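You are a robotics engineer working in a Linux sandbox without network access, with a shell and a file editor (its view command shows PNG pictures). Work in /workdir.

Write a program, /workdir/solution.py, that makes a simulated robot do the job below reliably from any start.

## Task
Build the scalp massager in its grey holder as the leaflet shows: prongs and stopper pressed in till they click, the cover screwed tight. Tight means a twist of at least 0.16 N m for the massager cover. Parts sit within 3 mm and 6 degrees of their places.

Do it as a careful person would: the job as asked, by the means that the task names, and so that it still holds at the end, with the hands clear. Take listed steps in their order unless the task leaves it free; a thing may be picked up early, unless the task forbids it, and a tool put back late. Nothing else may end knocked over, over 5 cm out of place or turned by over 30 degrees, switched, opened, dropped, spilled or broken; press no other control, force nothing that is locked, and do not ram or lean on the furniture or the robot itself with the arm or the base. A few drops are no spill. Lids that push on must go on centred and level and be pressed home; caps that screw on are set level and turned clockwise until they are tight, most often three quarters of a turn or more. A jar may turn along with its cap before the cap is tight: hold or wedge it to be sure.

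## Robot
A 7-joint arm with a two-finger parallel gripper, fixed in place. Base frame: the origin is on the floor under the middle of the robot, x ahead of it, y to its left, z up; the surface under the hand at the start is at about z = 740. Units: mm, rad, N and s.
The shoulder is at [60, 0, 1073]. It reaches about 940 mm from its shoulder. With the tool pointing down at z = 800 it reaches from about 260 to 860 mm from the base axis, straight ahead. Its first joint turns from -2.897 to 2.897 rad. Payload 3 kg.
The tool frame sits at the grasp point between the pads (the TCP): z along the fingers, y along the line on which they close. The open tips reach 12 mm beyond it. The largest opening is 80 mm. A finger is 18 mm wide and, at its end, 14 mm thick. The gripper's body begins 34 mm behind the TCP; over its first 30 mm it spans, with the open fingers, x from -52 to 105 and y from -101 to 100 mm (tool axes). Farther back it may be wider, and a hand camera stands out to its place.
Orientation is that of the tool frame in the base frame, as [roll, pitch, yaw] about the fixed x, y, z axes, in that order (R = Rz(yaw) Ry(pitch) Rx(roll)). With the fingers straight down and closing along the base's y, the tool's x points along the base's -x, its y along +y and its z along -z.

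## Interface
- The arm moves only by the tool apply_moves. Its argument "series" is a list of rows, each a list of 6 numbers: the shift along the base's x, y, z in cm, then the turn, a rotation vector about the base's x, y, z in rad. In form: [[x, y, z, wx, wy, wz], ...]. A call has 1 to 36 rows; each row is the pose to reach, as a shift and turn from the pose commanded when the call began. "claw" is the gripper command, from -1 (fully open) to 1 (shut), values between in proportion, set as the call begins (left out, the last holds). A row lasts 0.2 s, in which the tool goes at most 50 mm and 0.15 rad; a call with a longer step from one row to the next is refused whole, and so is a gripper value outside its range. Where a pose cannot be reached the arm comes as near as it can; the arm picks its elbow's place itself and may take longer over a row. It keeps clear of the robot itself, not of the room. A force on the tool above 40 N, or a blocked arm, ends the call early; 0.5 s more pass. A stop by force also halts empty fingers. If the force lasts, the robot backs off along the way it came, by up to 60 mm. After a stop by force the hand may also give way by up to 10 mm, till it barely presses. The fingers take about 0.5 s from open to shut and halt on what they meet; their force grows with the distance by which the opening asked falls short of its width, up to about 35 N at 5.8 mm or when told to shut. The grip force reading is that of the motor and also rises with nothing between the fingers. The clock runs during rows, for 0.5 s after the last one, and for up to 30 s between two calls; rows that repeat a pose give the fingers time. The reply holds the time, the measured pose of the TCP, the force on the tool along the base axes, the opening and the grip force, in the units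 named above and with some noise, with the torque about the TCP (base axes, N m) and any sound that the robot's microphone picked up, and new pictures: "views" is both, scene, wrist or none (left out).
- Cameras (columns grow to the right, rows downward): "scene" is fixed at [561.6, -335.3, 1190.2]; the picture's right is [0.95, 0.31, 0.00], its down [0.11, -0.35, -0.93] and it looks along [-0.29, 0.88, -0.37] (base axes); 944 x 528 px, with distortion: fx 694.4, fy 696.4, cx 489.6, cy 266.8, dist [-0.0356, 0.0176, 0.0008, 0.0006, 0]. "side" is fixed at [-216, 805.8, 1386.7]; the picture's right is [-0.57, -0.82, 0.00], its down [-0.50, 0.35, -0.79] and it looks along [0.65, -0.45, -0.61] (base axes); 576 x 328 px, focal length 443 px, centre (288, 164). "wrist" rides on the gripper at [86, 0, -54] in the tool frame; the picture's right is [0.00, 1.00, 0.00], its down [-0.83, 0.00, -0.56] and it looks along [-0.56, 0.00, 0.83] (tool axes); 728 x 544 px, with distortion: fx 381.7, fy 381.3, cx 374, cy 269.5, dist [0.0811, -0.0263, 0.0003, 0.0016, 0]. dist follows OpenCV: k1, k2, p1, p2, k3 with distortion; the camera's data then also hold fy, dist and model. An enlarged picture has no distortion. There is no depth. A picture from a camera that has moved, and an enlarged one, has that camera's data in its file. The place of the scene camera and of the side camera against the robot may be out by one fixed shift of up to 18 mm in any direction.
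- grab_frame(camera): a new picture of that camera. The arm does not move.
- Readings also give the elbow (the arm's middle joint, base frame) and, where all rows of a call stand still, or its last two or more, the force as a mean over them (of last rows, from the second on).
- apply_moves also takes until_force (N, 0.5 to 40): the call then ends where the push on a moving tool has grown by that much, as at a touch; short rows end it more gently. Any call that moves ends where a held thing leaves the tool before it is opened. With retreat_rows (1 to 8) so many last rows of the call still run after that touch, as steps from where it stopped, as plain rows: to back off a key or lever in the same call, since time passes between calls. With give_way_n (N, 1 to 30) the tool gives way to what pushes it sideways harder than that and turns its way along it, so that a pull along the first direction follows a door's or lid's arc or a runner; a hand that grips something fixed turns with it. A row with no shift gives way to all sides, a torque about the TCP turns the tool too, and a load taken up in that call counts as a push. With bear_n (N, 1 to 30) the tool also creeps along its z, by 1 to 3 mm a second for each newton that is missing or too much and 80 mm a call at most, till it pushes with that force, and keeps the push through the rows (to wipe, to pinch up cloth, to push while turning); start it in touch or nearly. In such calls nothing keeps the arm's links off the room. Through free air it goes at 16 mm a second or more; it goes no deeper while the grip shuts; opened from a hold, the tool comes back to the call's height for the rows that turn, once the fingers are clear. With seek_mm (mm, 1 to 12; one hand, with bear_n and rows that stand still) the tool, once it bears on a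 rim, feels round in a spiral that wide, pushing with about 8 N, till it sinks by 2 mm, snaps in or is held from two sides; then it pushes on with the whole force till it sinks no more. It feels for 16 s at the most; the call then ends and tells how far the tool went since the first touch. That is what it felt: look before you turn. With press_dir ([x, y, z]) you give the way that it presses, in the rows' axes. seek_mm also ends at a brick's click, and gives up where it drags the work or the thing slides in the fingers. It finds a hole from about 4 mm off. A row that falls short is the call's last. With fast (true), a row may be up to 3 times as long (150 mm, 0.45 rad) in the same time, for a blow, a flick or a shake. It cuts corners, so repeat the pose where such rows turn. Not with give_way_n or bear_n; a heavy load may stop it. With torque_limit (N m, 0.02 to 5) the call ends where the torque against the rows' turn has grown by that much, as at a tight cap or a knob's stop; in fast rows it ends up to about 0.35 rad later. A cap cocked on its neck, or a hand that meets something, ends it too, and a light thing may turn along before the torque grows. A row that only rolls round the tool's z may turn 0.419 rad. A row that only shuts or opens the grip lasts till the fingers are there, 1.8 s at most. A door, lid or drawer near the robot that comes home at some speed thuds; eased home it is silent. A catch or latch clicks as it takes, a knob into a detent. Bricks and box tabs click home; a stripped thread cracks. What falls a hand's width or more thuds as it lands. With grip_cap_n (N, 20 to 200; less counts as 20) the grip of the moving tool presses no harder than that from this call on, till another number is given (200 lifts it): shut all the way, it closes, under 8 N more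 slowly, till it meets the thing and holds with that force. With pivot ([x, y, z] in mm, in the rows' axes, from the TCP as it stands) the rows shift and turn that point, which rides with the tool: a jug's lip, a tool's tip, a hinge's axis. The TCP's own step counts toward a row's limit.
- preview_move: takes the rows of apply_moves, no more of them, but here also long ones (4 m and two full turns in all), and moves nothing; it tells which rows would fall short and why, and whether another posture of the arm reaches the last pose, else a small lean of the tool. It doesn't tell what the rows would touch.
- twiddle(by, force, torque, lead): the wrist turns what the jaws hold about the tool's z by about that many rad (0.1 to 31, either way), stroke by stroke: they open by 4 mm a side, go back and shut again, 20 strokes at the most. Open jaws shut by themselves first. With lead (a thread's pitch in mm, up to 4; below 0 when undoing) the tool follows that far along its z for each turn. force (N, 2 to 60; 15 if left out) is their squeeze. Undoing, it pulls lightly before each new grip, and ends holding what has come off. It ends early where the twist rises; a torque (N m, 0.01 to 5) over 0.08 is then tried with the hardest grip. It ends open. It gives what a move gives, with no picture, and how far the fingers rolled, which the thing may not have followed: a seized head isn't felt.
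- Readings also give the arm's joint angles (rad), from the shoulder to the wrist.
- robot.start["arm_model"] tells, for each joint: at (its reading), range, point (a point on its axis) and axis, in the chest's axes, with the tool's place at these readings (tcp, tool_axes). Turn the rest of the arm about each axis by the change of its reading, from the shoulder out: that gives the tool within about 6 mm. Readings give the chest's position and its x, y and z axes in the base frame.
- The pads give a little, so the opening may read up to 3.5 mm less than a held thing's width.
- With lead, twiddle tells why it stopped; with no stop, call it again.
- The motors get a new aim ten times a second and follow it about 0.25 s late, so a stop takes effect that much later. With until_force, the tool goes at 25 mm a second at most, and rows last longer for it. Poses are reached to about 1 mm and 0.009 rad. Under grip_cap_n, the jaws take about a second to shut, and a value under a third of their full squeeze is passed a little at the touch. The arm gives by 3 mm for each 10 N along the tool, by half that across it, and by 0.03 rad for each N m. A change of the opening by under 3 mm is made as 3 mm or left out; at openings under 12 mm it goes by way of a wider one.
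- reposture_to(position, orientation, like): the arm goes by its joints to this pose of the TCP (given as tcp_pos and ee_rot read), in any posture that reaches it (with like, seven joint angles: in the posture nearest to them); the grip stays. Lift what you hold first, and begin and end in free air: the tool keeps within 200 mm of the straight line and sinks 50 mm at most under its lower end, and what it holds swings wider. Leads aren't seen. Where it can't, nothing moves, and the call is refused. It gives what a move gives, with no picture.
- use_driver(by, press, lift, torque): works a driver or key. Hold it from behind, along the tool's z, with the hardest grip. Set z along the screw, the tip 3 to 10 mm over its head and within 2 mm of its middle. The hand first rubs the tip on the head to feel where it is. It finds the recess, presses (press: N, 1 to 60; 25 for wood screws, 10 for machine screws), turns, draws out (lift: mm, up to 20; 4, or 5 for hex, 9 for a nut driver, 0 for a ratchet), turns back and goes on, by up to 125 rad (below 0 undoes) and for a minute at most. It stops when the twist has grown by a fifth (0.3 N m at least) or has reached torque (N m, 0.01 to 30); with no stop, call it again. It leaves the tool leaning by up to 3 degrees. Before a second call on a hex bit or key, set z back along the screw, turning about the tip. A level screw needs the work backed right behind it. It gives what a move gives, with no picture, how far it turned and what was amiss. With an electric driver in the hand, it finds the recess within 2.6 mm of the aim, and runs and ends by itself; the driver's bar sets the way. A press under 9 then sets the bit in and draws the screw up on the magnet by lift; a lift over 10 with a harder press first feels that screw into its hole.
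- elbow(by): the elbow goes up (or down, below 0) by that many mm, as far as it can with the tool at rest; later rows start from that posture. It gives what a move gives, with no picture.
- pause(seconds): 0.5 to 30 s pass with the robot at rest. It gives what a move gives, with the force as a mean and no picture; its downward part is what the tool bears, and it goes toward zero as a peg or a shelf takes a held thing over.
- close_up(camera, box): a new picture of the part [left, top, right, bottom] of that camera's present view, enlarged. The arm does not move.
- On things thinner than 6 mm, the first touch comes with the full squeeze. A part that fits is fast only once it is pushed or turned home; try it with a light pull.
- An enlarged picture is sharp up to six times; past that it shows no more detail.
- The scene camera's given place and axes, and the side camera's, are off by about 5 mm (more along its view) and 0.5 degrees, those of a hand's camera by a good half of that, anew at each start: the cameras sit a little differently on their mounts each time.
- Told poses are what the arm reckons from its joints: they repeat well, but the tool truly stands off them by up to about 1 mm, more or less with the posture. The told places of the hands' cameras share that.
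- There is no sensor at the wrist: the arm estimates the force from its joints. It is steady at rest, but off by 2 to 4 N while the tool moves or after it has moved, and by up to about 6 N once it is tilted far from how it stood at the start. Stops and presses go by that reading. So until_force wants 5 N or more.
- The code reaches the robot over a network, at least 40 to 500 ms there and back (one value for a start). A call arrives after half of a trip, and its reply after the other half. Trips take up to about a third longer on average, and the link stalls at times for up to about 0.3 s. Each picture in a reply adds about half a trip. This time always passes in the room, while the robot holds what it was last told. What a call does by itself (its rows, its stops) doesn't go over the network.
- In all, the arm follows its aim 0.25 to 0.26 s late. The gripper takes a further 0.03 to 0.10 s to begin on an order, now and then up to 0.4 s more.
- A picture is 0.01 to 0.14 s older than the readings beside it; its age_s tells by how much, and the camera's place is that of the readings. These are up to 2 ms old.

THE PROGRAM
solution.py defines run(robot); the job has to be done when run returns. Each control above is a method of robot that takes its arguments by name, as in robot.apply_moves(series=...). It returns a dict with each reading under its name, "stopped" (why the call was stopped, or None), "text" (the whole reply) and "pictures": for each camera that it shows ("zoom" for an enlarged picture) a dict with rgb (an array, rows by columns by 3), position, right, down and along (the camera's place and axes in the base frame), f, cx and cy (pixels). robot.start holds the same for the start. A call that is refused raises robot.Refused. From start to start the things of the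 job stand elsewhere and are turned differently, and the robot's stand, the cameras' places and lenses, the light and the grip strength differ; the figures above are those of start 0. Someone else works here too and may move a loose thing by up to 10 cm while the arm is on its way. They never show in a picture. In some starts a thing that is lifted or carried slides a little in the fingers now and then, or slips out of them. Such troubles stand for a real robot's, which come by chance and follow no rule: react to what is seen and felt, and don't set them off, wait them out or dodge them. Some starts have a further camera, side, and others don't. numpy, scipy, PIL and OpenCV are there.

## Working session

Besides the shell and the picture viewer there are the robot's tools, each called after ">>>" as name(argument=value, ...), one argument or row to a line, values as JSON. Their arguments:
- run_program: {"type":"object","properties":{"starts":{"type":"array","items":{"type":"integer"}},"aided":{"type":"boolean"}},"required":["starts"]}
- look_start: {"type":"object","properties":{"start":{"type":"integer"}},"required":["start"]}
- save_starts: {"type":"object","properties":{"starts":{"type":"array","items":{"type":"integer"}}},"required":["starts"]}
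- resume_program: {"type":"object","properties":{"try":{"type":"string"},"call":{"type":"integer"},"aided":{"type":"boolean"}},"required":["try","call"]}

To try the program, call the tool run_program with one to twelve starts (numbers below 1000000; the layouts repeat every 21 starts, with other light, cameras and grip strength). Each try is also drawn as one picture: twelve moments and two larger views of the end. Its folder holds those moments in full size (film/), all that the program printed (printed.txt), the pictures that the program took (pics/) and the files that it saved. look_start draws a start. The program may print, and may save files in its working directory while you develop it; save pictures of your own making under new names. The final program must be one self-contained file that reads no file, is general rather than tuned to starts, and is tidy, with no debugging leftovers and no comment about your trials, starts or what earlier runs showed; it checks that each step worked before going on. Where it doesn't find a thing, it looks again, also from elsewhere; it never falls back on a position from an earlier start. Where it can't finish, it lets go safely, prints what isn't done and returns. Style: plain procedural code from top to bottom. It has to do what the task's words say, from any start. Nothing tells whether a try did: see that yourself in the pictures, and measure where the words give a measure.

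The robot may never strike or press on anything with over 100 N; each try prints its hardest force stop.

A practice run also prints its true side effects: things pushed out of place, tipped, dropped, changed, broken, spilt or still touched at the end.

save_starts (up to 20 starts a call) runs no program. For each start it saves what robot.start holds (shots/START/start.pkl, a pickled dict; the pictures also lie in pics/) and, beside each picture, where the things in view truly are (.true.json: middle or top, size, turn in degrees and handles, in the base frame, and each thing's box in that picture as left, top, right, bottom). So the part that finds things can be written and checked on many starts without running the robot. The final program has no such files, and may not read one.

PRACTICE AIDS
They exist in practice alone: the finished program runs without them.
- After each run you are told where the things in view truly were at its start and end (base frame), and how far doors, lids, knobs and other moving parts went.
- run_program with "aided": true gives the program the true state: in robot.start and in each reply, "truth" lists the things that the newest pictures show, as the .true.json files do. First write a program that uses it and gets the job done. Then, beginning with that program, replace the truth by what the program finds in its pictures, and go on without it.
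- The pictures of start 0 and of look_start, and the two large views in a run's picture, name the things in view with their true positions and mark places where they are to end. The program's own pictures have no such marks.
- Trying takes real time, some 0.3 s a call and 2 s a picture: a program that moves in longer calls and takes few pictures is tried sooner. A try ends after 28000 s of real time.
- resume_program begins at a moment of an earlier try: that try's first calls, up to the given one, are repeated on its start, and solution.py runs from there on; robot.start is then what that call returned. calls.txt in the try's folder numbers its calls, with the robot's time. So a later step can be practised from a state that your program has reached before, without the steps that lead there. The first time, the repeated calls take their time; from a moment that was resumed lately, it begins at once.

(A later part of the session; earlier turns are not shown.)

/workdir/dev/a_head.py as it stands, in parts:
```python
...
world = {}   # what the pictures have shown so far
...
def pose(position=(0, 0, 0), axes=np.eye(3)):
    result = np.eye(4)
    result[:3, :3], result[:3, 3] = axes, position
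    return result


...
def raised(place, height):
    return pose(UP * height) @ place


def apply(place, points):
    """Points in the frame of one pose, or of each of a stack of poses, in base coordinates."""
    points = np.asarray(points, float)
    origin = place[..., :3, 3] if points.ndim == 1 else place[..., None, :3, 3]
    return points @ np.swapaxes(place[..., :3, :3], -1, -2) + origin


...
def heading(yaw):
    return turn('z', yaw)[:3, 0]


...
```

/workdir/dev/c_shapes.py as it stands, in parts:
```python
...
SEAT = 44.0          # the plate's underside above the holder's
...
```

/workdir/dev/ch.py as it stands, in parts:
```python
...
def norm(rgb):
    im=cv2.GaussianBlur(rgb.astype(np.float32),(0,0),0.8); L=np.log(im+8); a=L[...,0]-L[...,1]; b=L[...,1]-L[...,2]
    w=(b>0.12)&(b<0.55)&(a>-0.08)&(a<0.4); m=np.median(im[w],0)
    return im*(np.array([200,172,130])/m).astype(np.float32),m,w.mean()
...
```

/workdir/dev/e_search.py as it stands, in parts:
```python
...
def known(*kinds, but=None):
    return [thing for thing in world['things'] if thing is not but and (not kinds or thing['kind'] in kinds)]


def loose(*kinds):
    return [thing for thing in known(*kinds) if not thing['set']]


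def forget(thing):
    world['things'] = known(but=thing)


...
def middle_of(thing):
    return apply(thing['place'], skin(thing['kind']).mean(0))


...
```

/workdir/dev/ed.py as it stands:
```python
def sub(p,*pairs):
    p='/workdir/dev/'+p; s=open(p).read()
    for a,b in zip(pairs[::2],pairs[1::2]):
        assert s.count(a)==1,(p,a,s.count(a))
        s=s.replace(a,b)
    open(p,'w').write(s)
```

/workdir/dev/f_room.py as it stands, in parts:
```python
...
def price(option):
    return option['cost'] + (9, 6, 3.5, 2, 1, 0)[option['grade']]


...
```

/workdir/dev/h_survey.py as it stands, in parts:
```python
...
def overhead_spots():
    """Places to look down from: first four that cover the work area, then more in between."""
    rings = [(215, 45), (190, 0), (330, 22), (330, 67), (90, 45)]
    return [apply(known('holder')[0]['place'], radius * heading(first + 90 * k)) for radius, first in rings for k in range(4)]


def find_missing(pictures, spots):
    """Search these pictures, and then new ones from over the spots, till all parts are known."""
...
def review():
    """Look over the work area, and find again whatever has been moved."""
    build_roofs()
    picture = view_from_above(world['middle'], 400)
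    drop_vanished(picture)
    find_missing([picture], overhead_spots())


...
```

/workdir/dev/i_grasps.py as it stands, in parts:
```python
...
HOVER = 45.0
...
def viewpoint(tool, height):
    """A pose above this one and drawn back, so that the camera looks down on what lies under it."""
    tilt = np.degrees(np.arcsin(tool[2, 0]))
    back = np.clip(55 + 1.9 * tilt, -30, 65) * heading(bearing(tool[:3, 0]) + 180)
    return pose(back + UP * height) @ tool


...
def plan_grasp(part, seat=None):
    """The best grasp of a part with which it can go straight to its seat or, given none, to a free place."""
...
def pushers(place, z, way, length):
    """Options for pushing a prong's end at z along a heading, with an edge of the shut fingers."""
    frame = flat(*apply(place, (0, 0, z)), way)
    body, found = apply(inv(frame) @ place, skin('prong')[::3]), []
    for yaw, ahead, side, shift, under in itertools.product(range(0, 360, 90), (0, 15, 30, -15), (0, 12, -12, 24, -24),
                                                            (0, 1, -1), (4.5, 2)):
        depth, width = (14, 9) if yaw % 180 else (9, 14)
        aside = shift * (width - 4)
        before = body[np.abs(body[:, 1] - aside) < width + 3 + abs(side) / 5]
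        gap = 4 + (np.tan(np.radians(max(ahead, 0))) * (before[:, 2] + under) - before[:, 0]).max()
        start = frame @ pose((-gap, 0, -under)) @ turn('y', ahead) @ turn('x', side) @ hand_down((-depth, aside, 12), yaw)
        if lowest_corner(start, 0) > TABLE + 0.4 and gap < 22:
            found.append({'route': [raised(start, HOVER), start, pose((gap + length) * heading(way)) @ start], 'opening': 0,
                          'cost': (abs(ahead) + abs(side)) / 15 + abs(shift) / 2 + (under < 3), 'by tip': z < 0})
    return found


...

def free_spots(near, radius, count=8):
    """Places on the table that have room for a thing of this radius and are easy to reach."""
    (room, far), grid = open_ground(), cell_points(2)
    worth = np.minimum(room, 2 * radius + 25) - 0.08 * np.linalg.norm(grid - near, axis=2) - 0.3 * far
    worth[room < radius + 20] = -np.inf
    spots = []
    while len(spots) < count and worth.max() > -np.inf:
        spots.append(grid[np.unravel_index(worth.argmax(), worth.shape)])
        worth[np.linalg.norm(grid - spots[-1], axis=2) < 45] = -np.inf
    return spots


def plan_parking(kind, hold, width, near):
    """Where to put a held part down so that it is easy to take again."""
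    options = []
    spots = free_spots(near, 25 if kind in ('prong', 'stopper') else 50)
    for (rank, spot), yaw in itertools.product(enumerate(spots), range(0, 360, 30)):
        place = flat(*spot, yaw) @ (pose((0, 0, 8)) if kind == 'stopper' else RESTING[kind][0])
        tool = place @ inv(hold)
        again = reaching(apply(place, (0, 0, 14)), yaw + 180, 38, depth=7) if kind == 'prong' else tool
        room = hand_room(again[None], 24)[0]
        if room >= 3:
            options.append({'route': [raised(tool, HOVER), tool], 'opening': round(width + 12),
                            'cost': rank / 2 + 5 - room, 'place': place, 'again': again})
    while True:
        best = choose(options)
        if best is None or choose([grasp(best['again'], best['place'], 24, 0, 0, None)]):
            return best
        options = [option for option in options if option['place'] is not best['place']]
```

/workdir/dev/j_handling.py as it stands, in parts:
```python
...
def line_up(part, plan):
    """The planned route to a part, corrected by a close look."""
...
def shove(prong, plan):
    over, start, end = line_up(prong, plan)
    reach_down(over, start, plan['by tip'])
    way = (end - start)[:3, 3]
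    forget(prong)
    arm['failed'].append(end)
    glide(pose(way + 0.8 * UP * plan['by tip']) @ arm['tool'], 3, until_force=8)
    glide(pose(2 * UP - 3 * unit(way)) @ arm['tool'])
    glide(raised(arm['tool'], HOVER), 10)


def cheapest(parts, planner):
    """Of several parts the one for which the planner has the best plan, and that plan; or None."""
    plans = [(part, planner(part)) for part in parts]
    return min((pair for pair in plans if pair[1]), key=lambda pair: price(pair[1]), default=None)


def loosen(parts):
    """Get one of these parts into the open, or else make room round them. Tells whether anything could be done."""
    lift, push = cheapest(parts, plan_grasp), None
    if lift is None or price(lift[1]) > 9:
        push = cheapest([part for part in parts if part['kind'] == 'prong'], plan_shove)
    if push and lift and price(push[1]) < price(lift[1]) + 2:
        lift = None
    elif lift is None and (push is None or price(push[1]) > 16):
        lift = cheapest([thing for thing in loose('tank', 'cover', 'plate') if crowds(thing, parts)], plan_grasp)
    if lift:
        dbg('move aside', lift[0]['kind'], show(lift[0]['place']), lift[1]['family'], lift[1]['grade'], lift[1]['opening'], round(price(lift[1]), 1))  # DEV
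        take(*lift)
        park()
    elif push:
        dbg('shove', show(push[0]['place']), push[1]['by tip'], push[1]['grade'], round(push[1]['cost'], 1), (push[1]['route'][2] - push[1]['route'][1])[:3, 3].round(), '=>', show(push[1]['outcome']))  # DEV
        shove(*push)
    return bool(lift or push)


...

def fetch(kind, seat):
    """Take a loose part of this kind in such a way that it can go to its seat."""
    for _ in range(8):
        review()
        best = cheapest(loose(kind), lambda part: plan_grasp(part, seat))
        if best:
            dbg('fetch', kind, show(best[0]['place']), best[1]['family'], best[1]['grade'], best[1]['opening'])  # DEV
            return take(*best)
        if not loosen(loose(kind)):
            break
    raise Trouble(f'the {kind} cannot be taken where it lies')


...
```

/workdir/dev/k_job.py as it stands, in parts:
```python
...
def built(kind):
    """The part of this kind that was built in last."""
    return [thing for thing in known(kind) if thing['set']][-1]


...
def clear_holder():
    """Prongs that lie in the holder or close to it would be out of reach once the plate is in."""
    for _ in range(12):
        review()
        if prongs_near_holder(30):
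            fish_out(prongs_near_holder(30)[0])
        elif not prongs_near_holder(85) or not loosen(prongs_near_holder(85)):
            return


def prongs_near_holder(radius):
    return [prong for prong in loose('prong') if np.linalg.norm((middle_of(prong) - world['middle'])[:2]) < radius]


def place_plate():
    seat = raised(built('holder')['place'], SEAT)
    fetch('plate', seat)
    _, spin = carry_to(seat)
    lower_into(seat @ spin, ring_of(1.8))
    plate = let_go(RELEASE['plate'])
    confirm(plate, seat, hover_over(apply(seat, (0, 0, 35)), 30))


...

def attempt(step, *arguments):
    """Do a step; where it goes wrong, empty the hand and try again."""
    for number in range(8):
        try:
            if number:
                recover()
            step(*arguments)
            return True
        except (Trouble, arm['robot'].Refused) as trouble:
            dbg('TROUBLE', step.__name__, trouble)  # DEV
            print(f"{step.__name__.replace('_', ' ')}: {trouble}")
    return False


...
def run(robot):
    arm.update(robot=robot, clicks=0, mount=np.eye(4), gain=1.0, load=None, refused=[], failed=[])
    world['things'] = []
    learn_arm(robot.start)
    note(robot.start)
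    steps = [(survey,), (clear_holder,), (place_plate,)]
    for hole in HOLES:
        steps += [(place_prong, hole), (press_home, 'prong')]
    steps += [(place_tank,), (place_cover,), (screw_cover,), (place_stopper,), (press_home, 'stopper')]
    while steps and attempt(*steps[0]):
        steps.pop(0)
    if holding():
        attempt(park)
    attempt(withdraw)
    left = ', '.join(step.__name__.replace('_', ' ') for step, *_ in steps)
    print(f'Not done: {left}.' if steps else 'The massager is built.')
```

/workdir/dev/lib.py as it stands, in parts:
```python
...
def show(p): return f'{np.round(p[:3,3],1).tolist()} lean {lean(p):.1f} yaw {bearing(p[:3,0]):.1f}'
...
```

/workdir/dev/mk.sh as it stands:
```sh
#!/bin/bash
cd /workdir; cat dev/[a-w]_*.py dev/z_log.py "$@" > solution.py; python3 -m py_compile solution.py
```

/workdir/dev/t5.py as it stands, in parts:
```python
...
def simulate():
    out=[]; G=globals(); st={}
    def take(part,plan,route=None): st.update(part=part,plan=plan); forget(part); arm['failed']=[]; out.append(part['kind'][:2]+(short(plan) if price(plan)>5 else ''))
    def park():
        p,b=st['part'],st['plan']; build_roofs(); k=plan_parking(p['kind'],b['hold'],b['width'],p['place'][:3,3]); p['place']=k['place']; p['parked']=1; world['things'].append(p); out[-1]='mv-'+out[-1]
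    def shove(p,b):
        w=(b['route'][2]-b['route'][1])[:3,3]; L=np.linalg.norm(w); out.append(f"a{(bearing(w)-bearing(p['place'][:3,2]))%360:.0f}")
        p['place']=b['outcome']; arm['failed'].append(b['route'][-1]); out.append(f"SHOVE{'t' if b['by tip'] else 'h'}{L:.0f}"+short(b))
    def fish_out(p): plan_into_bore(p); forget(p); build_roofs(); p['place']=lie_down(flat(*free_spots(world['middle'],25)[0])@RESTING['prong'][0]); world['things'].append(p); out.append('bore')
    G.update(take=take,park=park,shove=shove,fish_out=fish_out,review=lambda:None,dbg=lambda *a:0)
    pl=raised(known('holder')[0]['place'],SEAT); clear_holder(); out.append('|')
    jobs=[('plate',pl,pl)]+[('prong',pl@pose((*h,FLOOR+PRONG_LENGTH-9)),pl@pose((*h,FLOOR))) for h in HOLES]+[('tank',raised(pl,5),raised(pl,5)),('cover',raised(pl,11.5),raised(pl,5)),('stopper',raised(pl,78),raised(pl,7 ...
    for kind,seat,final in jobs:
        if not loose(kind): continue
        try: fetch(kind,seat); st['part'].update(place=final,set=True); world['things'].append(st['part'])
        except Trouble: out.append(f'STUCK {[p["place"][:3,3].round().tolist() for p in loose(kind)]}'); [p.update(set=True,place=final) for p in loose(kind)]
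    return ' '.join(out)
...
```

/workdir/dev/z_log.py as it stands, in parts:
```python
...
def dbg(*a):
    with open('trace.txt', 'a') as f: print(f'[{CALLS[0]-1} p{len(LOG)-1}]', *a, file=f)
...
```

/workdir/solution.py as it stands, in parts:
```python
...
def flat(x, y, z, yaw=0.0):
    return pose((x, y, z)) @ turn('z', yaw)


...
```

>>> run_program(
  starts=[1,0,8,17,6,12],
)

```text
start 1: the program ran to its end; ended at 95 s after 50 calls; force stops 0; side effects: none; picture: runs/029_start1/film.png
truly, at the start (base frame, mm): prong plate middle [786.0, 187.0, 747.0], turned 93.0 degrees; oil tank middle [918.0, 177.0, 776.0], turned 79.0 degrees; roller prong middle [849.0, 48.0, 747.0], turned 151.0 degrees; roller prong middle [620.0, -98.0, 746.0], turned -34.0 degrees; roller prong middle [882.0, -126.0, 746.0], turned 167.0 degrees; roller prong middle [724.0, 8.0, 746.0], turned 155.0 degrees; massager cover middle [757.0, -164.0, 774.0], turned -168.0 degrees; filler stopper middle [665.0, -175.0, 783.0], turned 90.0 degrees; prong block middle [665.0, -90.0, 760.0], turned -90.0 degrees
truly, at the end (base frame, mm): prong plate middle [786.0, 187.0, 747.0], turned 93.0 degrees; oil tank middle [918.0, 177.0, 776.0], turned 79.0 degrees; roller prong middle [705.0, 103.0, 746.0], turned -55.0 degrees; roller prong middle [849.0, 48.0, 747.0], turned 151.0 degrees; roller prong middle [620.0, -98.0, 746.0], turned -34.0 degrees; roller prong middle [882.0, -126.0, 746.0], turned 167.0 degrees; roller prong middle [724.0, 8.0, 746.0], turned 155.0 degrees; massager cover middle [757.0, -164.0, 774.0], turned -168.0 degrees; filler stopper middle [665.0, -175.0, 783.0], turned 90.0 degrees; prong block middle [665.0, -90.0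, 760.0], turned -90.0 degrees; address label middle [763.0, 375.0, 815.0], turned -90.0 degrees; label feeder middle [806.0, 375.0, 777.0], turned -90.0 degrees; balm tin middle [655.0, 395.0, 750.0], turned -90.0 degrees; massager leaflet middle [1092.0, 54.0, 873.0], turned -94.0 degrees; pink mailer right inner wall middle [738.0, 487.0, 741.0], turned to 0.0 degrees (shut 90.0, open 0.0); pink mailer right wall top middle [738.0, 519.0, 741.0], turned to 0.0 degrees (shut 90.0, open 0.0)
truly, parts that move: pink mailer right inner wall turns from 90 (shut) to 0 (open) degrees: 0 at the start, 0 to 0 on the way, 0 at the end; pink mailer right wall top turns from 90 (shut) to 0 (open) degrees: 0 at the start, 0 to 0 on the way, 0 at the end
 in fish_out
    return park()
  File "solution.py", line 1414, in park
    part.update(place=flat(*(part['place'] - plan['place'])[:2, 3]) @ plan['place'], parked=True)
                      ~~~~^^^^^^^^^^^^^^^^^^^^^^^^^^^^^^^^^^^^^^^^^
TypeError: flat() missing 1 required positional argument: 'z'

cpu 15 13 pics 51 calls 0 clicks

start 0: the program ran to its end; ended at 185 s after 87 calls; force stops 0; side effects: none; picture: runs/029_start0/film.png
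truly, at the start (base frame, mm): prong plate middle [197.0, 477.0, 747.0], turned -25.0 degrees; oil tank middle [415.0, 595.0, 776.0], turned -129.0 degrees; roller prong middle [481.0, 244.0, 746.0], turned -164.0 degrees; roller prong middle [245.0, 628.0, 746.0], turned -127.0 degrees; roller prong middle [302.0, 525.0, 746.0], turned 178.0 degrees; roller prong middle [434.0, 380.0, 750.0], turned -23.0 degrees; roller prong middle [511.0, 472.0, 746.0], turned -23.0 degrees; massager cover middle [566.0, 388.0, 774.0], turned 173.0 degrees; filler stopper middle [412.0, 258.0, 783.0], turned 132.0 degrees; prong block middle [355.0, 321.0, 760.0], turned -48.0 degrees
truly, at the end (base frame, mm): prong plate middle [197.0, 477.0, 747.0], turned -25.0 degrees; oil tank middle [415.0, 595.0, 776.0], turned -129.0 degrees; roller prong middle [481.0, 244.0, 746.0], turned -164.0 degrees; roller prong middle [245.0, 628.0, 746.0], turned -127.0 degrees; roller prong middle [302.0, 525.0, 746.0], turned 178.0 degrees; roller prong middle [434.0, 380.0, 750.0], turned -23.0 degrees; roller prong middle [511.0, 472.0, 746.0], turned -23.0 degrees; massager cover middle [566.0, 388.0, 774.0], turned 173.0 degrees; filler stopper middle [412.0, 258.0, 783.0], turned 132.0 degrees; prong block middle [355.0, 321.0, 760.0], turned -48.0 degrees; massager leaflet middle [561.0, 702.0, 873.0], turned -53.0 degrees; address label middle [98.0, 699.0, 815.0], turned -45.0 degrees; label feeder middle [128.0, 729.0, 777.0], turned -45.0 degrees
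truly, parts that move: pink mailer right inner wall turns from 90 (shut) to 0 (open) degrees: 0 at the start, 0 to 0 on the way, 0 at the end
clear holder: the prong is no longer where it was
clear holder: the prong is no longer where it was
clear holder: the prong is no longer where it was
clear holder: the prong is no longer where it was
clear holder: the prong is no longer where it was
clear holder: the prong is no longer where it was
clear holder: the prong is no longer where it was
clear holder: the prong is no longer where it was
Not done: clear holder, place plate, place prong, press home, place prong, press home, place prong, press home, place prong, press home, place prong, press home, place tank, place cover, screw cover, place stopper, press home.
cpu 50 26 pics 88 calls 0 clicks

start 8: the program ran to its end; ended at 174 s after 67 calls; force stops 0; side effects: none; picture: runs/029_start8/film.png
truly, at the start (base frame, mm): prong plate middle [133.0, 537.0, 747.0], turned 4.0 degrees; oil tank middle [265.0, 594.0, 776.0], turned -103.0 degrees; roller prong middle [461.0, 606.0, 746.0], turned 90.0 degrees; roller prong middle [120.0, 385.0, 746.0], turned -49.0 degrees; roller prong middle [301.0, 330.0, 746.0], turned -6.0 degrees; roller prong middle [372.0, 614.0, 746.0], turned 122.0 degrees; roller prong middle [366.0, 590.0, 746.0], turned 62.0 degrees; massager cover middle [535.0, 455.0, 774.0], turned -71.0 degrees; filler stopper middle [547.0, 355.0, 783.0], turned -176.0 degrees; prong block middle [462.0, 350.0, 760.0], turned 4.0 degrees; address label middle [-25.0, 463.0, 815.0], turned 0.0 degrees; balm tin middle [-45.0, 355.0, 750.0], turned 0.0 degrees; label feeder middle [-25.0, 506.0, 777.0], turned 0.0 degrees
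truly, at the end (base frame, mm): prong plate middle [133.0, 537.0, 747.0], turned 4.0 degrees; oil tank middle [265.0, 594.0, 776.0], turned -103.0 degrees; roller prong middle [461.0, 606.0, 746.0], turned 90.0 degrees; roller prong middle [120.0, 385.0, 746.0], turned -49.0 degrees; roller prong middle [301.0, 330.0, 746.0], turned -6.0 degrees; roller prong middle [372.0, 614.0, 746.0], turned 120.0 degrees; roller prong middle [253.0, 440.0, 746.0], turned -25.0 degrees; massager cover middle [535.0, 455.0, 774.0], turned -71.0 degrees; filler stopper middle [547.0, 355.0, 783.0], turned -176.0 degrees; prong block middle [462.0, 350.0, 760.0], turned 4.0 degrees; address label middle [-25.0, 463.0, 815.0], turned 0.0 degrees; label feeder middle [-25.0, 506.0, 777.0], turned 0.0 degrees; balm tin middle [-45.0, 355.0, 750.0], turned 0.0 degrees; massager leaflet middle [350.0, 787.0, 873.0], turned 9.0 degrees; pink mailer right inner wall middle [-137.0, 439.0, 741.0], turned to 0.0 degrees (shut 90.0, open 0.0); pink mailer right wall top middle [-169.0, 439.0, 741.0], turned to 0.0 degrees (shut 90.0, open 0.0)
truly, parts that move: pink mailer right inner wall turns from 90 (shut) to 0 (open) degrees: 0 at the start, 0 to 0 on the way, 0 at the end; pink mailer right wall top turns from 90 (shut) to 0 (open) degrees: 0 at the start, 0 to 0 on the way, 0 at the end
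clear holder: the prong is no longer where it was
n loosen
    park()
    ~~~~^^
  File "solution.py", line 1414, in park
    part.update(place=flat(*(part['place'] - plan['place'])[:2, 3]) @ plan['place'], parked=True)
                      ~~~~^^^^^^^^^^^^^^^^^^^^^^^^^^^^^^^^^^^^^^^^^
TypeError: flat() missing 1 required positional argument: 'z'

cpu 71 17 pics 68 calls 0 clicks

start 17: the program ran to its end; ended at 159 s after 75 calls; force stops 0; side effects: none; picture: runs/029_start17/film.png
truly, at the start (base frame, mm): prong plate middle [375.0, 437.0, 747.0], turned -126.0 degrees; oil tank middle [436.0, 604.0, 776.0], turned 61.0 degrees; roller prong middle [443.0, 401.0, 746.0], turned -128.0 degrees; roller prong middle [558.0, 294.0, 746.0], turned 3.0 degrees; roller prong middle [702.0, 426.0, 746.0], turned -11.0 degrees; roller prong middle [565.0, 613.0, 746.0], turned 43.0 degrees; roller prong middle [466.0, 243.0, 746.0], turned -82.0 degrees; massager cover middle [649.0, 328.0, 774.0], turned -110.0 degrees; filler stopper middle [554.0, 244.0, 783.0], turned 135.0 degrees; prong block middle [494.0, 303.0, 760.0], turned -45.0 degrees; address label middle [239.0, 699.0, 815.0], turned -45.0 degrees; balm tin middle [148.0, 636.0, 750.0], turned -45.0 degrees; label feeder middle [269.0, 729.0, 777.0], turned -45.0 degrees
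truly, at the end (base frame, mm): prong plate middle [559.0, 446.0, 791.0], turned -45.0 degrees; oil tank middle [436.0, 604.0, 776.0], turned 61.0 degrees; roller prong middle [443.0, 401.0, 746.0], turned -128.0 degrees; roller prong middle [558.0, 294.0, 746.0], turned 3.0 degrees; roller prong middle [702.0, 426.0, 746.0], turned -11.0 degrees; roller prong middle [565.0, 613.0, 746.0], turned 43.0 degrees; roller prong middle [349.0, 433.0, 746.0], turned -65.0 degrees; massager cover middle [649.0, 328.0, 774.0], turned -110.0 degrees; filler stopper middle [554.0, 244.0, 783.0], turned 135.0 degrees; prong block middle [494.0, 303.0, 760.0], turned -45.0 degrees; balm tin middle [148.0, 636.0, 750.0], turned -45.0 degrees; address label middle [239.0, 699.0, 815.0], turned -45.0 degrees; label feeder middle [269.0, 729.0, 777.0], turned -45.0 degrees
truly, parts that move: pink mailer right inner wall turns from 90 (shut) to 0 (open) degrees: 0 at the start, 0 to 0 on the way, 0 at the end; pink mailer right wall top turns from 90 (shut) to 0 (open) degrees: 0 at the start, 0 to 0 on the way, 0 at the end; pink mailer right front ear turns from 90 (shut) to 0 (open) degrees: -0 at the start, -0 to -0 on the way, -0 at the end
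n loosen
    park()
    ~~~~^^
  File "solution.py", line 1414, in park
    part.update(place=flat(*(part['place'] - plan['place'])[:2, 3]) @ plan['place'], parked=True)
                      ~~~~^^^^^^^^^^^^^^^^^^^^^^^^^^^^^^^^^^^^^^^^^
TypeError: flat() missing 1 required positional argument: 'z'

cpu 21 19 pics 76 calls 0 clicks

start 6: the program ran to its end; ended at 190 s after 92 calls; force stops 0; side effects: none; picture: runs/029_start6/film.png
truly, at the start (base frame, mm): prong plate middle [259.0, 632.0, 747.0], turned -62.0 degrees; oil tank middle [248.0, 806.0, 776.0], turned 101.0 degrees; roller prong middle [363.0, 746.0, 746.0], turned -50.0 degrees; roller prong middle [260.0, 444.0, 746.0], turned -137.0 degrees; roller prong middle [382.0, 490.0, 746.0], turned -118.0 degrees; roller prong middle [368.0, 367.0, 746.0], turned 107.0 degrees; roller prong middle [532.0, 640.0, 746.0], turned -20.0 degrees; massager cover middle [493.0, 464.0, 774.0], turned -21.0 degrees; filler stopper middle [417.0, 382.0, 783.0], turned 135.0 degrees; prong block middle [357.0, 442.0, 760.0], turned -45.0 degrees
truly, at the end (base frame, mm): prong plate middle [418.0, 586.0, 791.0], turned -45.0 degrees; oil tank middle [248.0, 806.0, 776.0], turned 101.0 degrees; roller prong middle [363.0, 746.0, 746.0], turned -50.0 degrees; roller prong middle [260.0, 444.0, 746.0], turned -137.0 degrees; roller prong middle [382.0, 490.0, 746.0], turned -118.0 degrees; roller prong middle [368.0, 367.0, 746.0], turned 107.0 degrees; roller prong middle [245.0, 587.0, 746.0], turned 66.0 degrees; massager cover middle [493.0, 464.0, 774.0], turned -21.0 degrees; filler stopper middle [417.0, 382.0, 783.0], turned 135.0 degrees; prong block middle [357.0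, 442.0, 760.0], turned -45.0 degrees; address label middle [98.0, 840.0, 815.0], turned -45.0 degrees; balm tin middle [7.0, 778.0, 750.0], turned -45.0 degrees; label feeder middle [128.0, 870.0, 777.0], turned -45.0 degrees; pink mailer right inner wall middle [1.0, 902.0, 741.0], turned to 0.0 degrees (shut 90.0, open 0.0); pink mailer right wall top middle [-22.0, 925.0, 741.0], turned to 0.0 degrees (shut 90.0, open 0.0); massager leaflet middle [611.0, 802.0, 873.0], turned -40.0 degrees
truly, parts that move: pink mailer right inner wall turns from 90 (shut) to 0 (open) degrees: 0 at the start, 0 to 0 on the way, 0 at the end; pink mailer right wall top turns from 90 (shut) to 0 (open) degrees: 0 at the start, 0 to 0 on the way, 0 at the end; pink mailer right outer wall turns from 90 (shut) to 0 (open) degrees: -0 at the start, -0 to -0 on the way, -0 at the end
n loosen
    park()
    ~~~~^^
  File "solution.py", line 1414, in park
    part.update(place=flat(*(part['place'] - plan['place'])[:2, 3]) @ plan['place'], parked=True)
                      ~~~~^^^^^^^^^^^^^^^^^^^^^^^^^^^^^^^^^^^^^^^^^
TypeError: flat() missing 1 required positional argument: 'z'

cpu 27 24 pics 93 calls 0 clicks

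start 12: the program ran to its end; ended at 102 s after 45 calls; force stops 0; side effects: none; picture: runs/029_start12/film.png
truly, at the start (base frame, mm): prong plate middle [361.0, 376.0, 747.0], turned 106.0 degrees; oil tank middle [373.0, 510.0, 776.0], turned -87.0 degrees; roller prong middle [463.0, 610.0, 746.0], turned 47.0 degrees; roller prong middle [563.0, 635.0, 746.0], turned 32.0 degrees; roller prong middle [317.0, 630.0, 746.0], turned 103.0 degrees; roller prong middle [786.0, 435.0, 746.0], turned -9.0 degrees; roller prong middle [624.0, 581.0, 746.0], turned 84.0 degrees; massager cover middle [739.0, 529.0, 774.0], turned -147.0 degrees; filler stopper middle [700.0, 393.0, 783.0], turned -165.0 degrees; address label middle [175.0, 463.0, 815.0], turned 0.0 degrees; label feeder middle [175.0, 506.0, 777.0], turned 0.0 degrees; pink mailer right inner wall middle [63.0, 438.0, 741.0], turned to 0.0 degrees (shut 90.0, open 0.0); balm tin middle [155.0, 355.0, 750.0], turned 0.0 degrees; pink mailer right wall top middle [31.0, 438.0, 741.0], turned to 0.0 degrees (shut 90.0, open 0.0); pink mailer right back ear middle [-9.0, 526.0, 741.0], turned to 0.0 degrees (shut 90.0, open 0.0); pink mailer right outer wall middle [-2.0, 439.0, 741.0], turned to -0.0 degrees (shut 90.0, open 0.0)
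truly, at the end (base frame, mm): prong plate middle [361.0, 376.0, 747.0], turned 106.0 degrees; oil tank middle [373.0, 510.0, 776.0], turned -87.0 degrees; roller prong middle [463.0, 610.0, 746.0], turned 47.0 degrees; roller prong middle [563.0, 635.0, 746.0], turned 32.0 degrees; roller prong middle [317.0, 630.0, 746.0], turned 103.0 degrees; roller prong middle [786.0, 435.0, 746.0], turned -9.0 degrees; roller prong middle [624.0, 581.0, 746.0], turned 84.0 degrees; massager cover middle [723.0, 513.0, 774.0], turned -147.0 degrees; filler stopper middle [700.0, 393.0, 783.0], turned -165.0 degrees; prong block middle [618.0, 371.0, 760.0], turned 15.0 degrees; massager leaflet middle [469.0, 781.0, 873.0], turned -3.0 degrees
truly, parts that move: pink mailer right inner wall turns from 90 (shut) to 0 (open) degrees: 0 at the start, 0 to 0 on the way, 0 at the end; pink mailer right wall top turns from 90 (shut) to 0 (open) degrees: 0 at the start, 0 to 0 on the way, 0 at the end; pink mailer right back ear turns from 90 (shut) to 0 (open) degrees: 0 at the start, 0 to 0 on the way, 0 at the end; pink mailer right outer wall turns from 90 (shut) to 0 (open) degrees: -0 at the start, -0 to -0 on the way, -0 at the end; pink mailer right lid wing turns from 90 (shut) to 0 (open) degrees: 0 at the start, 0 to 0 on the way, 0 at the end
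n loosen
    park()
    ~~~~^^
  File "solution.py", line 1414, in park
    part.update(place=flat(*(part['place'] - plan['place'])[:2, 3]) @ plan['place'], parked=True)
                      ~~~~^^^^^^^^^^^^^^^^^^^^^^^^^^^^^^^^^^^^^^^^^
TypeError: flat() missing 1 required positional argument: 'z'

cpu 25 13 pics 46 calls 0 clicks
```

```bash
cd /workdir/dev && cat > lint.py <<'E'
import ast,builtins,sys
t=ast.parse(open('/workdir/solution.py').read()); F={n.name:n.args for n in t.body if isinstance(n,ast.FunctionDef)}
top=set(F)|set(dir(builtins))
for n in t.body:
    if not isinstance(n,ast.FunctionDef):
        top|={x.id for x in ast.walk(n) if isinstance(x,ast.Name) and isinstance(x.ctx,ast.Store)}|{(a.asname or a.name) for x in ast.walk(n) if isinstance(x,(ast.Import,ast.ImportFrom)) for a in x.names}|({n.name} if isinstance(n,ast.ClassDef) else set())
used=set()
for f in t.body:
    loc={x.id for x in ast.walk(f) if isinstance(x,ast.Name) and isinstance(x.ctx,ast.Store)}|{x.arg for x in ast.walk(f) if isinstance(x,ast.arg)}|{x.name for x in ast.walk(f) if isinstance(x,(ast.ExceptHandler,ast.FunctionDef))}
    loads={x.id for x in ast.walk(f) if isinstance(x,ast.Name) and isinstance(x.ctx,ast.Load)}; used|=loads
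    for x in loads-loc-top: print('undefined',x,getattr(f,'name',''))
    if isinstance(f,ast.FunctionDef):
        if '-u' in sys.argv:
            for x in loc-loads-{'_',f.name,None}: print('unused',x,'in',f.name)
        for c in ast.walk(f):
            if isinstance(c,ast.Call) and isinstance(c.func,ast.Name) and c.func.id in F:
                if c.func.id in loc-{f.name}: print('shadowed call',c.func.id,f.name)
                a=F[c.func.id]; star=[x for x in c.args if isinstance(x,ast.Starred)]; n=len(c.args)-len(star)
                for x in star:
                    s=ast.unparse(x); n+=2 if ':2' in s else 3 if ':3' in s else 99
                if n<90 and not a.vararg and (n>len(a.args) or n+len(c.keywords)<len(a.args)-len(a.defaults)): print('arity',f.name,ast.unparse(c)[:90])
if '-u' in sys.argv: print('unused globals',sorted(x for x in top-used-set(dir(builtins))))
E
echo 'python3 dev/lint.py' >> mk.sh; ./mk.sh; python3 - <<'E'
exec(open('/workdir/dev/ed.py').read())
sub('j_handling.py',"flat(*(part['place'] - plan['place'])[:2, 3]) @","flat(*(part['place'] - plan['place'])[:2, 3], 0) @")
E
cd ../runs; for s in 0 8 12 1; do echo == $s; grep -v "try \|mount\|notch" 029_start$s/trace.txt | cut -c1-210 | grep -v '^ \|^$\|Traceback' | head -12; done
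```

```text
arity park flat(*(part['place'] - plan['place'])[:2, 3])
== 0
[26 p10] shove [426.1, 383.2, 751.9] lean 72.5 yaw 157.1 False 2 6.5 [ 54. -10.   0.] => [467.6, 370.8, 747.0] lean 83.1 yaw 132.8
[30 p11]   hover prong [426.1, 383.2, 751.9] lean 72.5 yaw 157.1 -> [435.3, 378.3, 747.9] lean 98.6 yaw 171.1 0.27
[30 p11] TROUBLE clear_holder the prong is no longer where it was
[34 p11]    posture off [ 0.19 -0.   -0.19  0.   -0.01 -0.    0.01] [ 0.99 -0.03 -0.29  2.25  0.75  0.87  1.42]
[35 p12] shove [426.7, 383.3, 751.9] lean 72.5 yaw 156.6 False 2 6.5 [ 54. -11.   0.] => [468.0, 370.5, 747.0] lean 83.1 yaw 132.2
[38 p13]   hover prong [426.7, 383.3, 751.9] lean 72.5 yaw 156.6 -> [427.0, 382.1, 751.9] lean 72.5 yaw 157.6 0.28
[38 p13] TROUBLE clear_holder the prong is no longer where it was
[42 p13]    posture off [ 0.18 -0.   -0.18  0.   -0.01 -0.01  0.01] [ 0.99 -0.03 -0.29  2.25  0.75  0.87  1.42]
[43 p14] shove [426.4, 383.3, 751.9] lean 72.5 yaw 156.9 False 2 6.5 [ 54. -11.   0.] => [467.8, 370.7, 747.0] lean 83.1 yaw 132.5
[46 p15]   hover prong [426.4, 383.3, 751.9] lean 72.5 yaw 156.9 -> [426.9, 381.9, 751.9] lean 72.5 yaw 157.1 0.26
[46 p15] TROUBLE clear_holder the prong is no longer where it was
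[50 p15]    posture off [ 0.16 -0.   -0.16  0.   -0.01 -0.    0.  ] [ 0.99 -0.03 -0.29  2.25  0.75  0.87  1.42]
== 8
[29 p10] shove [372.8, 586.4, 747.0] lean 83.1 yaw -29.6 False 2 12.1 [-25.   2.   0.] => [359.1, 589.7, 747.0] lean 83.1 yaw -40.1
[33 p11]   hover prong [372.8, 586.4, 747.0] lean 83.1 yaw -29.6 -> [373.9, 586.5, 747.0] lean 83.1 yaw -28.4 0.37
[33 p11] TROUBLE clear_holder the prong is no longer where it was
[37 p12] shove [372.5, 586.3, 747.0] lean 83.1 yaw -29.4 False 2 12.1 [-22. -13.   0.] => [362.4, 582.1, 747.0] lean 83.1 yaw -50.6
[40 p13]   hover prong [372.5, 586.3, 747.0] lean 83.1 yaw -29.4 -> [373.3, 586.5, 747.0] lean 83.1 yaw -29.7 0.95
[44 p13]   reached, left -0.3 off [-0.3  0.3  0.3]
[49 p14] move aside prong [354.9, 582.0, 747.0] lean 83.1 yaw -44.2 (-1, -14) 2 29 10.5
[52 p15]   hover prong [354.9, 582.0, 747.0] lean 83.1 yaw -44.2 -> [355.7, 581.8, 747.0] lean 83.1 yaw -44.4 1.0
[56 p15]   reached, left -0.1 off [ 0.8 -0.2  0.2]
[57 p15]   grip 12.8
[58 p16]   held [356.2, 582.2, 747.0] lean 83.1 yaw -59.4 -> [356.5, 582.8, 747.0] lean 83.1 yaw -55.6 0.63
[65 p16]   parked [249.4, 432.6, 746.9] lean 83.0 yaw -120.0 left -0.4
== 12
[29 p11] move aside cover [737.7, 529.2, 740.0] lean 0.0 yaw -0.0 -30 5 65 4.7
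[32 p12]   hover cover [737.7, 529.2, 740.0] lean 0.0 yaw -0.0 -> [737.9, 528.3, 740.3] lean 0.0 yaw -0.0 0.7
[38 p12]   reached, left 0.1 off [-0.2 -0.   0.1]
[39 p12]   grip 42.2
[43 p12]   parked [723.0, 511.7, 740.0] lean 0.0 yaw 0.0 left 0.3
TypeError: flat() missing 1 required positional argument: 'z'
== 1
[36 p11]   hover prong [799.0, -16.8, 751.9] lean 83.1 yaw 124.2 -> [799.4, -18.4, 751.9] lean 83.1 yaw 124.5 0.94
[36 p11]   refit holder [811.0, -30.7, 740.0] lean 0.0 yaw 90.1 -> [810.5, -30.7, 740.0] lean 0.0 yaw 90.1 0.95
[36 p11]   bore -2.2 -15.5
[42 p11]   reached, left 0.3 off [ 0.1  0.3 -0.3]
[43 p11]   grip 8.4
[44 p12]   held [801.2, -17.1, 751.9] lean 83.1 yaw 124.5 -> [801.2, -17.1, 751.9] lean 83.1 yaw 124.5 0.0
[48 p12]   parked [702.3, 108.9, 746.9] lean 83.0 yaw 120.0 left -1.1
TypeError: flat() missing 1 required positional argument: 'z'
```

```bash
cd /workdir/dev && python3 - <<'E'
exec(open('/workdir/dev/ed.py').read())
s=open('j_handling.py').read()
a=s.index('def loosen('); b=s.index('def fetch(')
s=s[:a]+'''def plan_loosening(parts):
    """The easiest way to get one of these parts into the open, by lifting or pushing it: price, part and plan."""
    lift = cheapest(parts, plan_grasp)
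    if lift[0] <= 9:
        return lift
    push = cheapest([part for part in parts if part['kind'] == 'prong'], plan_shove)
    return push if push[0] < lift[0] + 2 else lift


def hinders(thing, parts, cost):
    """Whether one of the parts would be clearly easier to get at than for this cost if the thing were gone."""
    if not any(0 < np.linalg.norm(middle_of(thing) - middle_of(part)) < 160 for part in parts):
        return False
    things = known()
    forget(thing)
    eased = plan_loosening(parts)[0] < cost - 4
    world['things'] = things
    return eased


def loosen(parts):
    """Get one of these parts into the open, or else make room round them. Tells whether anything could be done."""
    cost, part, plan = plan_loosening(parts)
    if cost > 16:
        aside = cheapest([thing for thing in loose('tank', 'cover', 'plate') if hinders(thing, parts, cost)], plan_grasp)
        cost, part, plan = aside if aside[1] else (cost, part, plan)
    if plan is None:
        return False
    if 'by tip' in plan:
        dbg('shove', show(part['place']), plan['by tip'], plan['grade'], round(cost, 1), (plan['route'][-1] - plan['route'][-2])[:3, 3].round(), '=>', show(plan['outcome']))  # DEV
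        shove(part, plan)
    else:
        dbg('move aside', part['kind'], show(part['place']), plan['family'], plan['grade'], plan['opening'], round(cost, 1))  # DEV
        take(part, plan)
        park()
    return True


'''+s[b:]
open('j_handling.py','w').write(s)
sub('j_handling.py','''    """Of several parts the one for which the planner has the best plan, and that plan; or None."""
    plans = [(part, planner(part)) for part in parts]
    return min((pair for pair in plans if pair[1]), key=lambda pair: price(pair[1]), default=None)
''','''    """The best plan that a planner has for any of these parts: price, part and plan."""
    plans = [(price(plan), part, plan) for part, plan in zip(parts, map(planner, parts)) if plan]
    return min(plans, key=lambda found: found[0], default=(np.inf, None, None))
''','''        best = cheapest(loose(kind), lambda part: plan_grasp(part, seat))
        if best:
            dbg('fetch', kind, show(best[0]['place']), best[1]['family'], best[1]['grade'], best[1]['opening'])  # DEV
            return take(*best)
''','''        _, part, plan = cheapest(loose(kind), lambda each: plan_grasp(each, seat))
        if plan:
            dbg('fetch', kind, show(part['place']), plan['family'], plan['grade'], plan['opening'])  # DEV
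            return take(part, plan)
''',"    over, start, end = line_up(prong, plan)","    _, over, start, end = line_up(prong, plan)",
"    part.update(place=flat(*(part['place'] - plan['place'])[:2, 3], 0) @ plan['place'], parked=True)","    part['place'] = flat(*(part['place'] - plan['place'])[:2, 3], 0) @ plan['place']")
sub('i_grasps.py','''            found.append({'route': [raised(start, HOVER), start, pose((gap + length) * heading(way)) @ start], 'opening': 0,
                          'cost': (abs(ahead) + abs(side)) / 15 + abs(shift) / 2 + (under < 3), 'by tip': z < 0})
''','''            view = viewpoint(pose(apply(place, (0, 0, -8)), start[:3, :3]), 70)
            route = [view, raised(start, HOVER), start, pose((gap + length) * heading(way)) @ start]
            cost = (abs(ahead) + abs(side)) / 15 + abs(shift) / 2 + (under < 3)
            found.append({'route': route, 'opening': 0, 'cost': cost, 'by tip': z < 0})
''','''def free_spots(near, radius, count=8):
    """Places on the table that have room for a thing of this radius and are easy to reach."""''','''def free_spots(kind, near, count=8):
    """Places on the table that have room for a part and are easy to reach; a tall one keeps out of the way."""''',
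'''    worth = np.minimum(room, 2 * radius + 25) - 0.08 * np.linalg.norm(grid - near, axis=2) - 0.3 * far
    worth[room < radius + 20] = -np.inf
''','''    worth = np.minimum(room, 75) - 0.08 * np.linalg.norm(grid - near, axis=2) - 0.3 * far
    worth[room < (45 if kind in ('prong', 'stopper') else 62)] = -np.inf
    for thing in known('prong', 'holder') * (kind in ('tank', 'cover')):
        worth -= np.maximum(0, 170 - np.linalg.norm(grid - thing['place'][:3, 3], axis=2))
''',"    spots = free_spots(near, 25 if kind in ('prong', 'stopper') else 50)\n","","enumerate(spots), range(0, 360, 30))","enumerate(free_spots(kind, near)), range(0, 360, 30))")
sub('k_job.py','''    """Prongs that lie in the holder or close to it would be out of reach once the plate is in."""
    for _ in range(12):
        review()
        if prongs_near_holder(30):
            fish_out(prongs_near_holder(30)[0])
        elif not prongs_near_holder(85) or not loosen(prongs_near_holder(85)):
            return


def prongs_near_holder(radius):
    return [prong for prong in loose('prong') if np.linalg.norm((middle_of(prong) - world['middle'])[:2]) < radius]
''','''    """Prongs that lie close to the holder would be harder to get at once the plate is in."""
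    for _ in range(8):
        review()
        if not loosen(prongs_by_holder(30, 85)):
            return


def prongs_by_holder(least, most):
    return [prong for prong in loose('prong') if least <= np.linalg.norm((middle_of(prong) - world['middle'])[:2]) < most]
''','''    seat = raised(built('holder')['place'], SEAT)
    fetch''','''    find_missing([], overhead_spots())
    for prong in prongs_by_holder(0, 30):
        fish_out(prong)
    seat = raised(built('holder')['place'], SEAT)
    fetch''',"    steps = [(survey,), (clear_holder,), (place_plate,)]","    steps = [(place_plate,)]",
'''    while steps and attempt(*steps[0]):
        steps.pop(0)
''','''    if attempt(survey):
        attempt(clear_holder)
        while steps and attempt(*steps[0]):
            steps.pop(0)
''',"', '.join(step.__name__.replace('_', ' ') for step, *_ in steps)","', '.join(dict.fromkeys(name_of(step) for step, *_ in steps))",
'''print(f"{step.__name__.replace('_', ' ')}: {trouble}")''',"print(f'{name_of(step)}: {trouble}')",
'def attempt(step',"def name_of(step):\n    return step.__name__.replace('_', ' ')\n\n\ndef attempt(step")
sub('k_job.py',"    find_missing([], overhead_spots())\n","    review()\n")
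sub('t5.py',"free_spots(world['middle'],25)","free_spots('prong',world['middle'])","clear_holder();","clear_holder(); [fish_out(p) for p in prongs_by_holder(0,30)];","w=(b['route'][2]-b['route'][1])","w=(b['route'][-1]-b['route'][-2])")
E
./mk.sh; (timeout 560 python3 t5.py 0 1 8 9 > /tmp/a.txt 2>&1 & timeout 560 python3 t5.py 12 17 18 6 > /tmp/b.txt 2>&1; wait); cat /tmp/a.txt /tmp/b.txt
```

```text
0 24 a192 SHOVEh55[ g3 c8 o0] | pl pr pr[(1,24) g3 c3 o25] pr[(1,24) g2 c3 o25] mv-pr[(-1,-14) g2 c3 o23] pr mv-pr[(-1,-28) g2 c5 o29] pr ta co st
1 58 mv-pr[(-1,-14) g4 c4 o22] bore | pl pr pr mv-pr[lengthwise g3 c6 o62] pr mv-pr[lengthwise g2 c6 o62] pr a108 SHOVEt30[ g3 c14 o0] a240 SHOVEh41[ g1 c9 o0] mv-pr pr ta co st
8 50 a228 SHOVEh25[ g2 c12 o0] mv-pr[(-1,-14) g2 c5 o25] | pl pr pr mv-pr pr mv-pr[(-1,-14) g2 c4 o25] pr a228 SHOVEh40[ g2 c5 o0] mv-pr pr ta co st
9 70 | pl pr mv-pr pr mv-pr[(1,-14) g3 c4 o27] pr mv-pr[lengthwise g2 c5 o62] pr a180 SHOVEh24[ g2 c11 o0] a228 SHOVEh42[ g2 c12 o0] mv-pr pr ta co st
12 45 a300 SHOVEh44[ g1 c15 o0] a12 SHOVEt83[ g2 c10 o0] | pl pr[(1,24) g3 c3 o25] pr[(-1,24) g3 c3 o25] mv-pr pr mv-pr pr mv-pr pr ta co st
17 82 | pl mv-pr pr mv-pr pr a168 SHOVEh85[ g3 c4 o0] pr a60 SHOVEh49[ g3 c7 o0] mv-pr pr a204 SHOVEh25[ g3 c12 o0] a216 SHOVEh55[ g2 c10 o0] mv-pr[(-1,0) g2 c2 o23] pr ta co st
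18 40 | pl pr pr mv-pr pr mv-co mv-pr pr ta co st
6 37 | pl mv-pr pr mv-pr pr mv-pr[(1,-14) g3 c4 o27] pr mv-pr[lengthwise g2 c5 o62] pr a312 SHOVEt36[ g3 c12 o0] mv-pr[(1,-14) g2 c4 o22] pr ta co st
```

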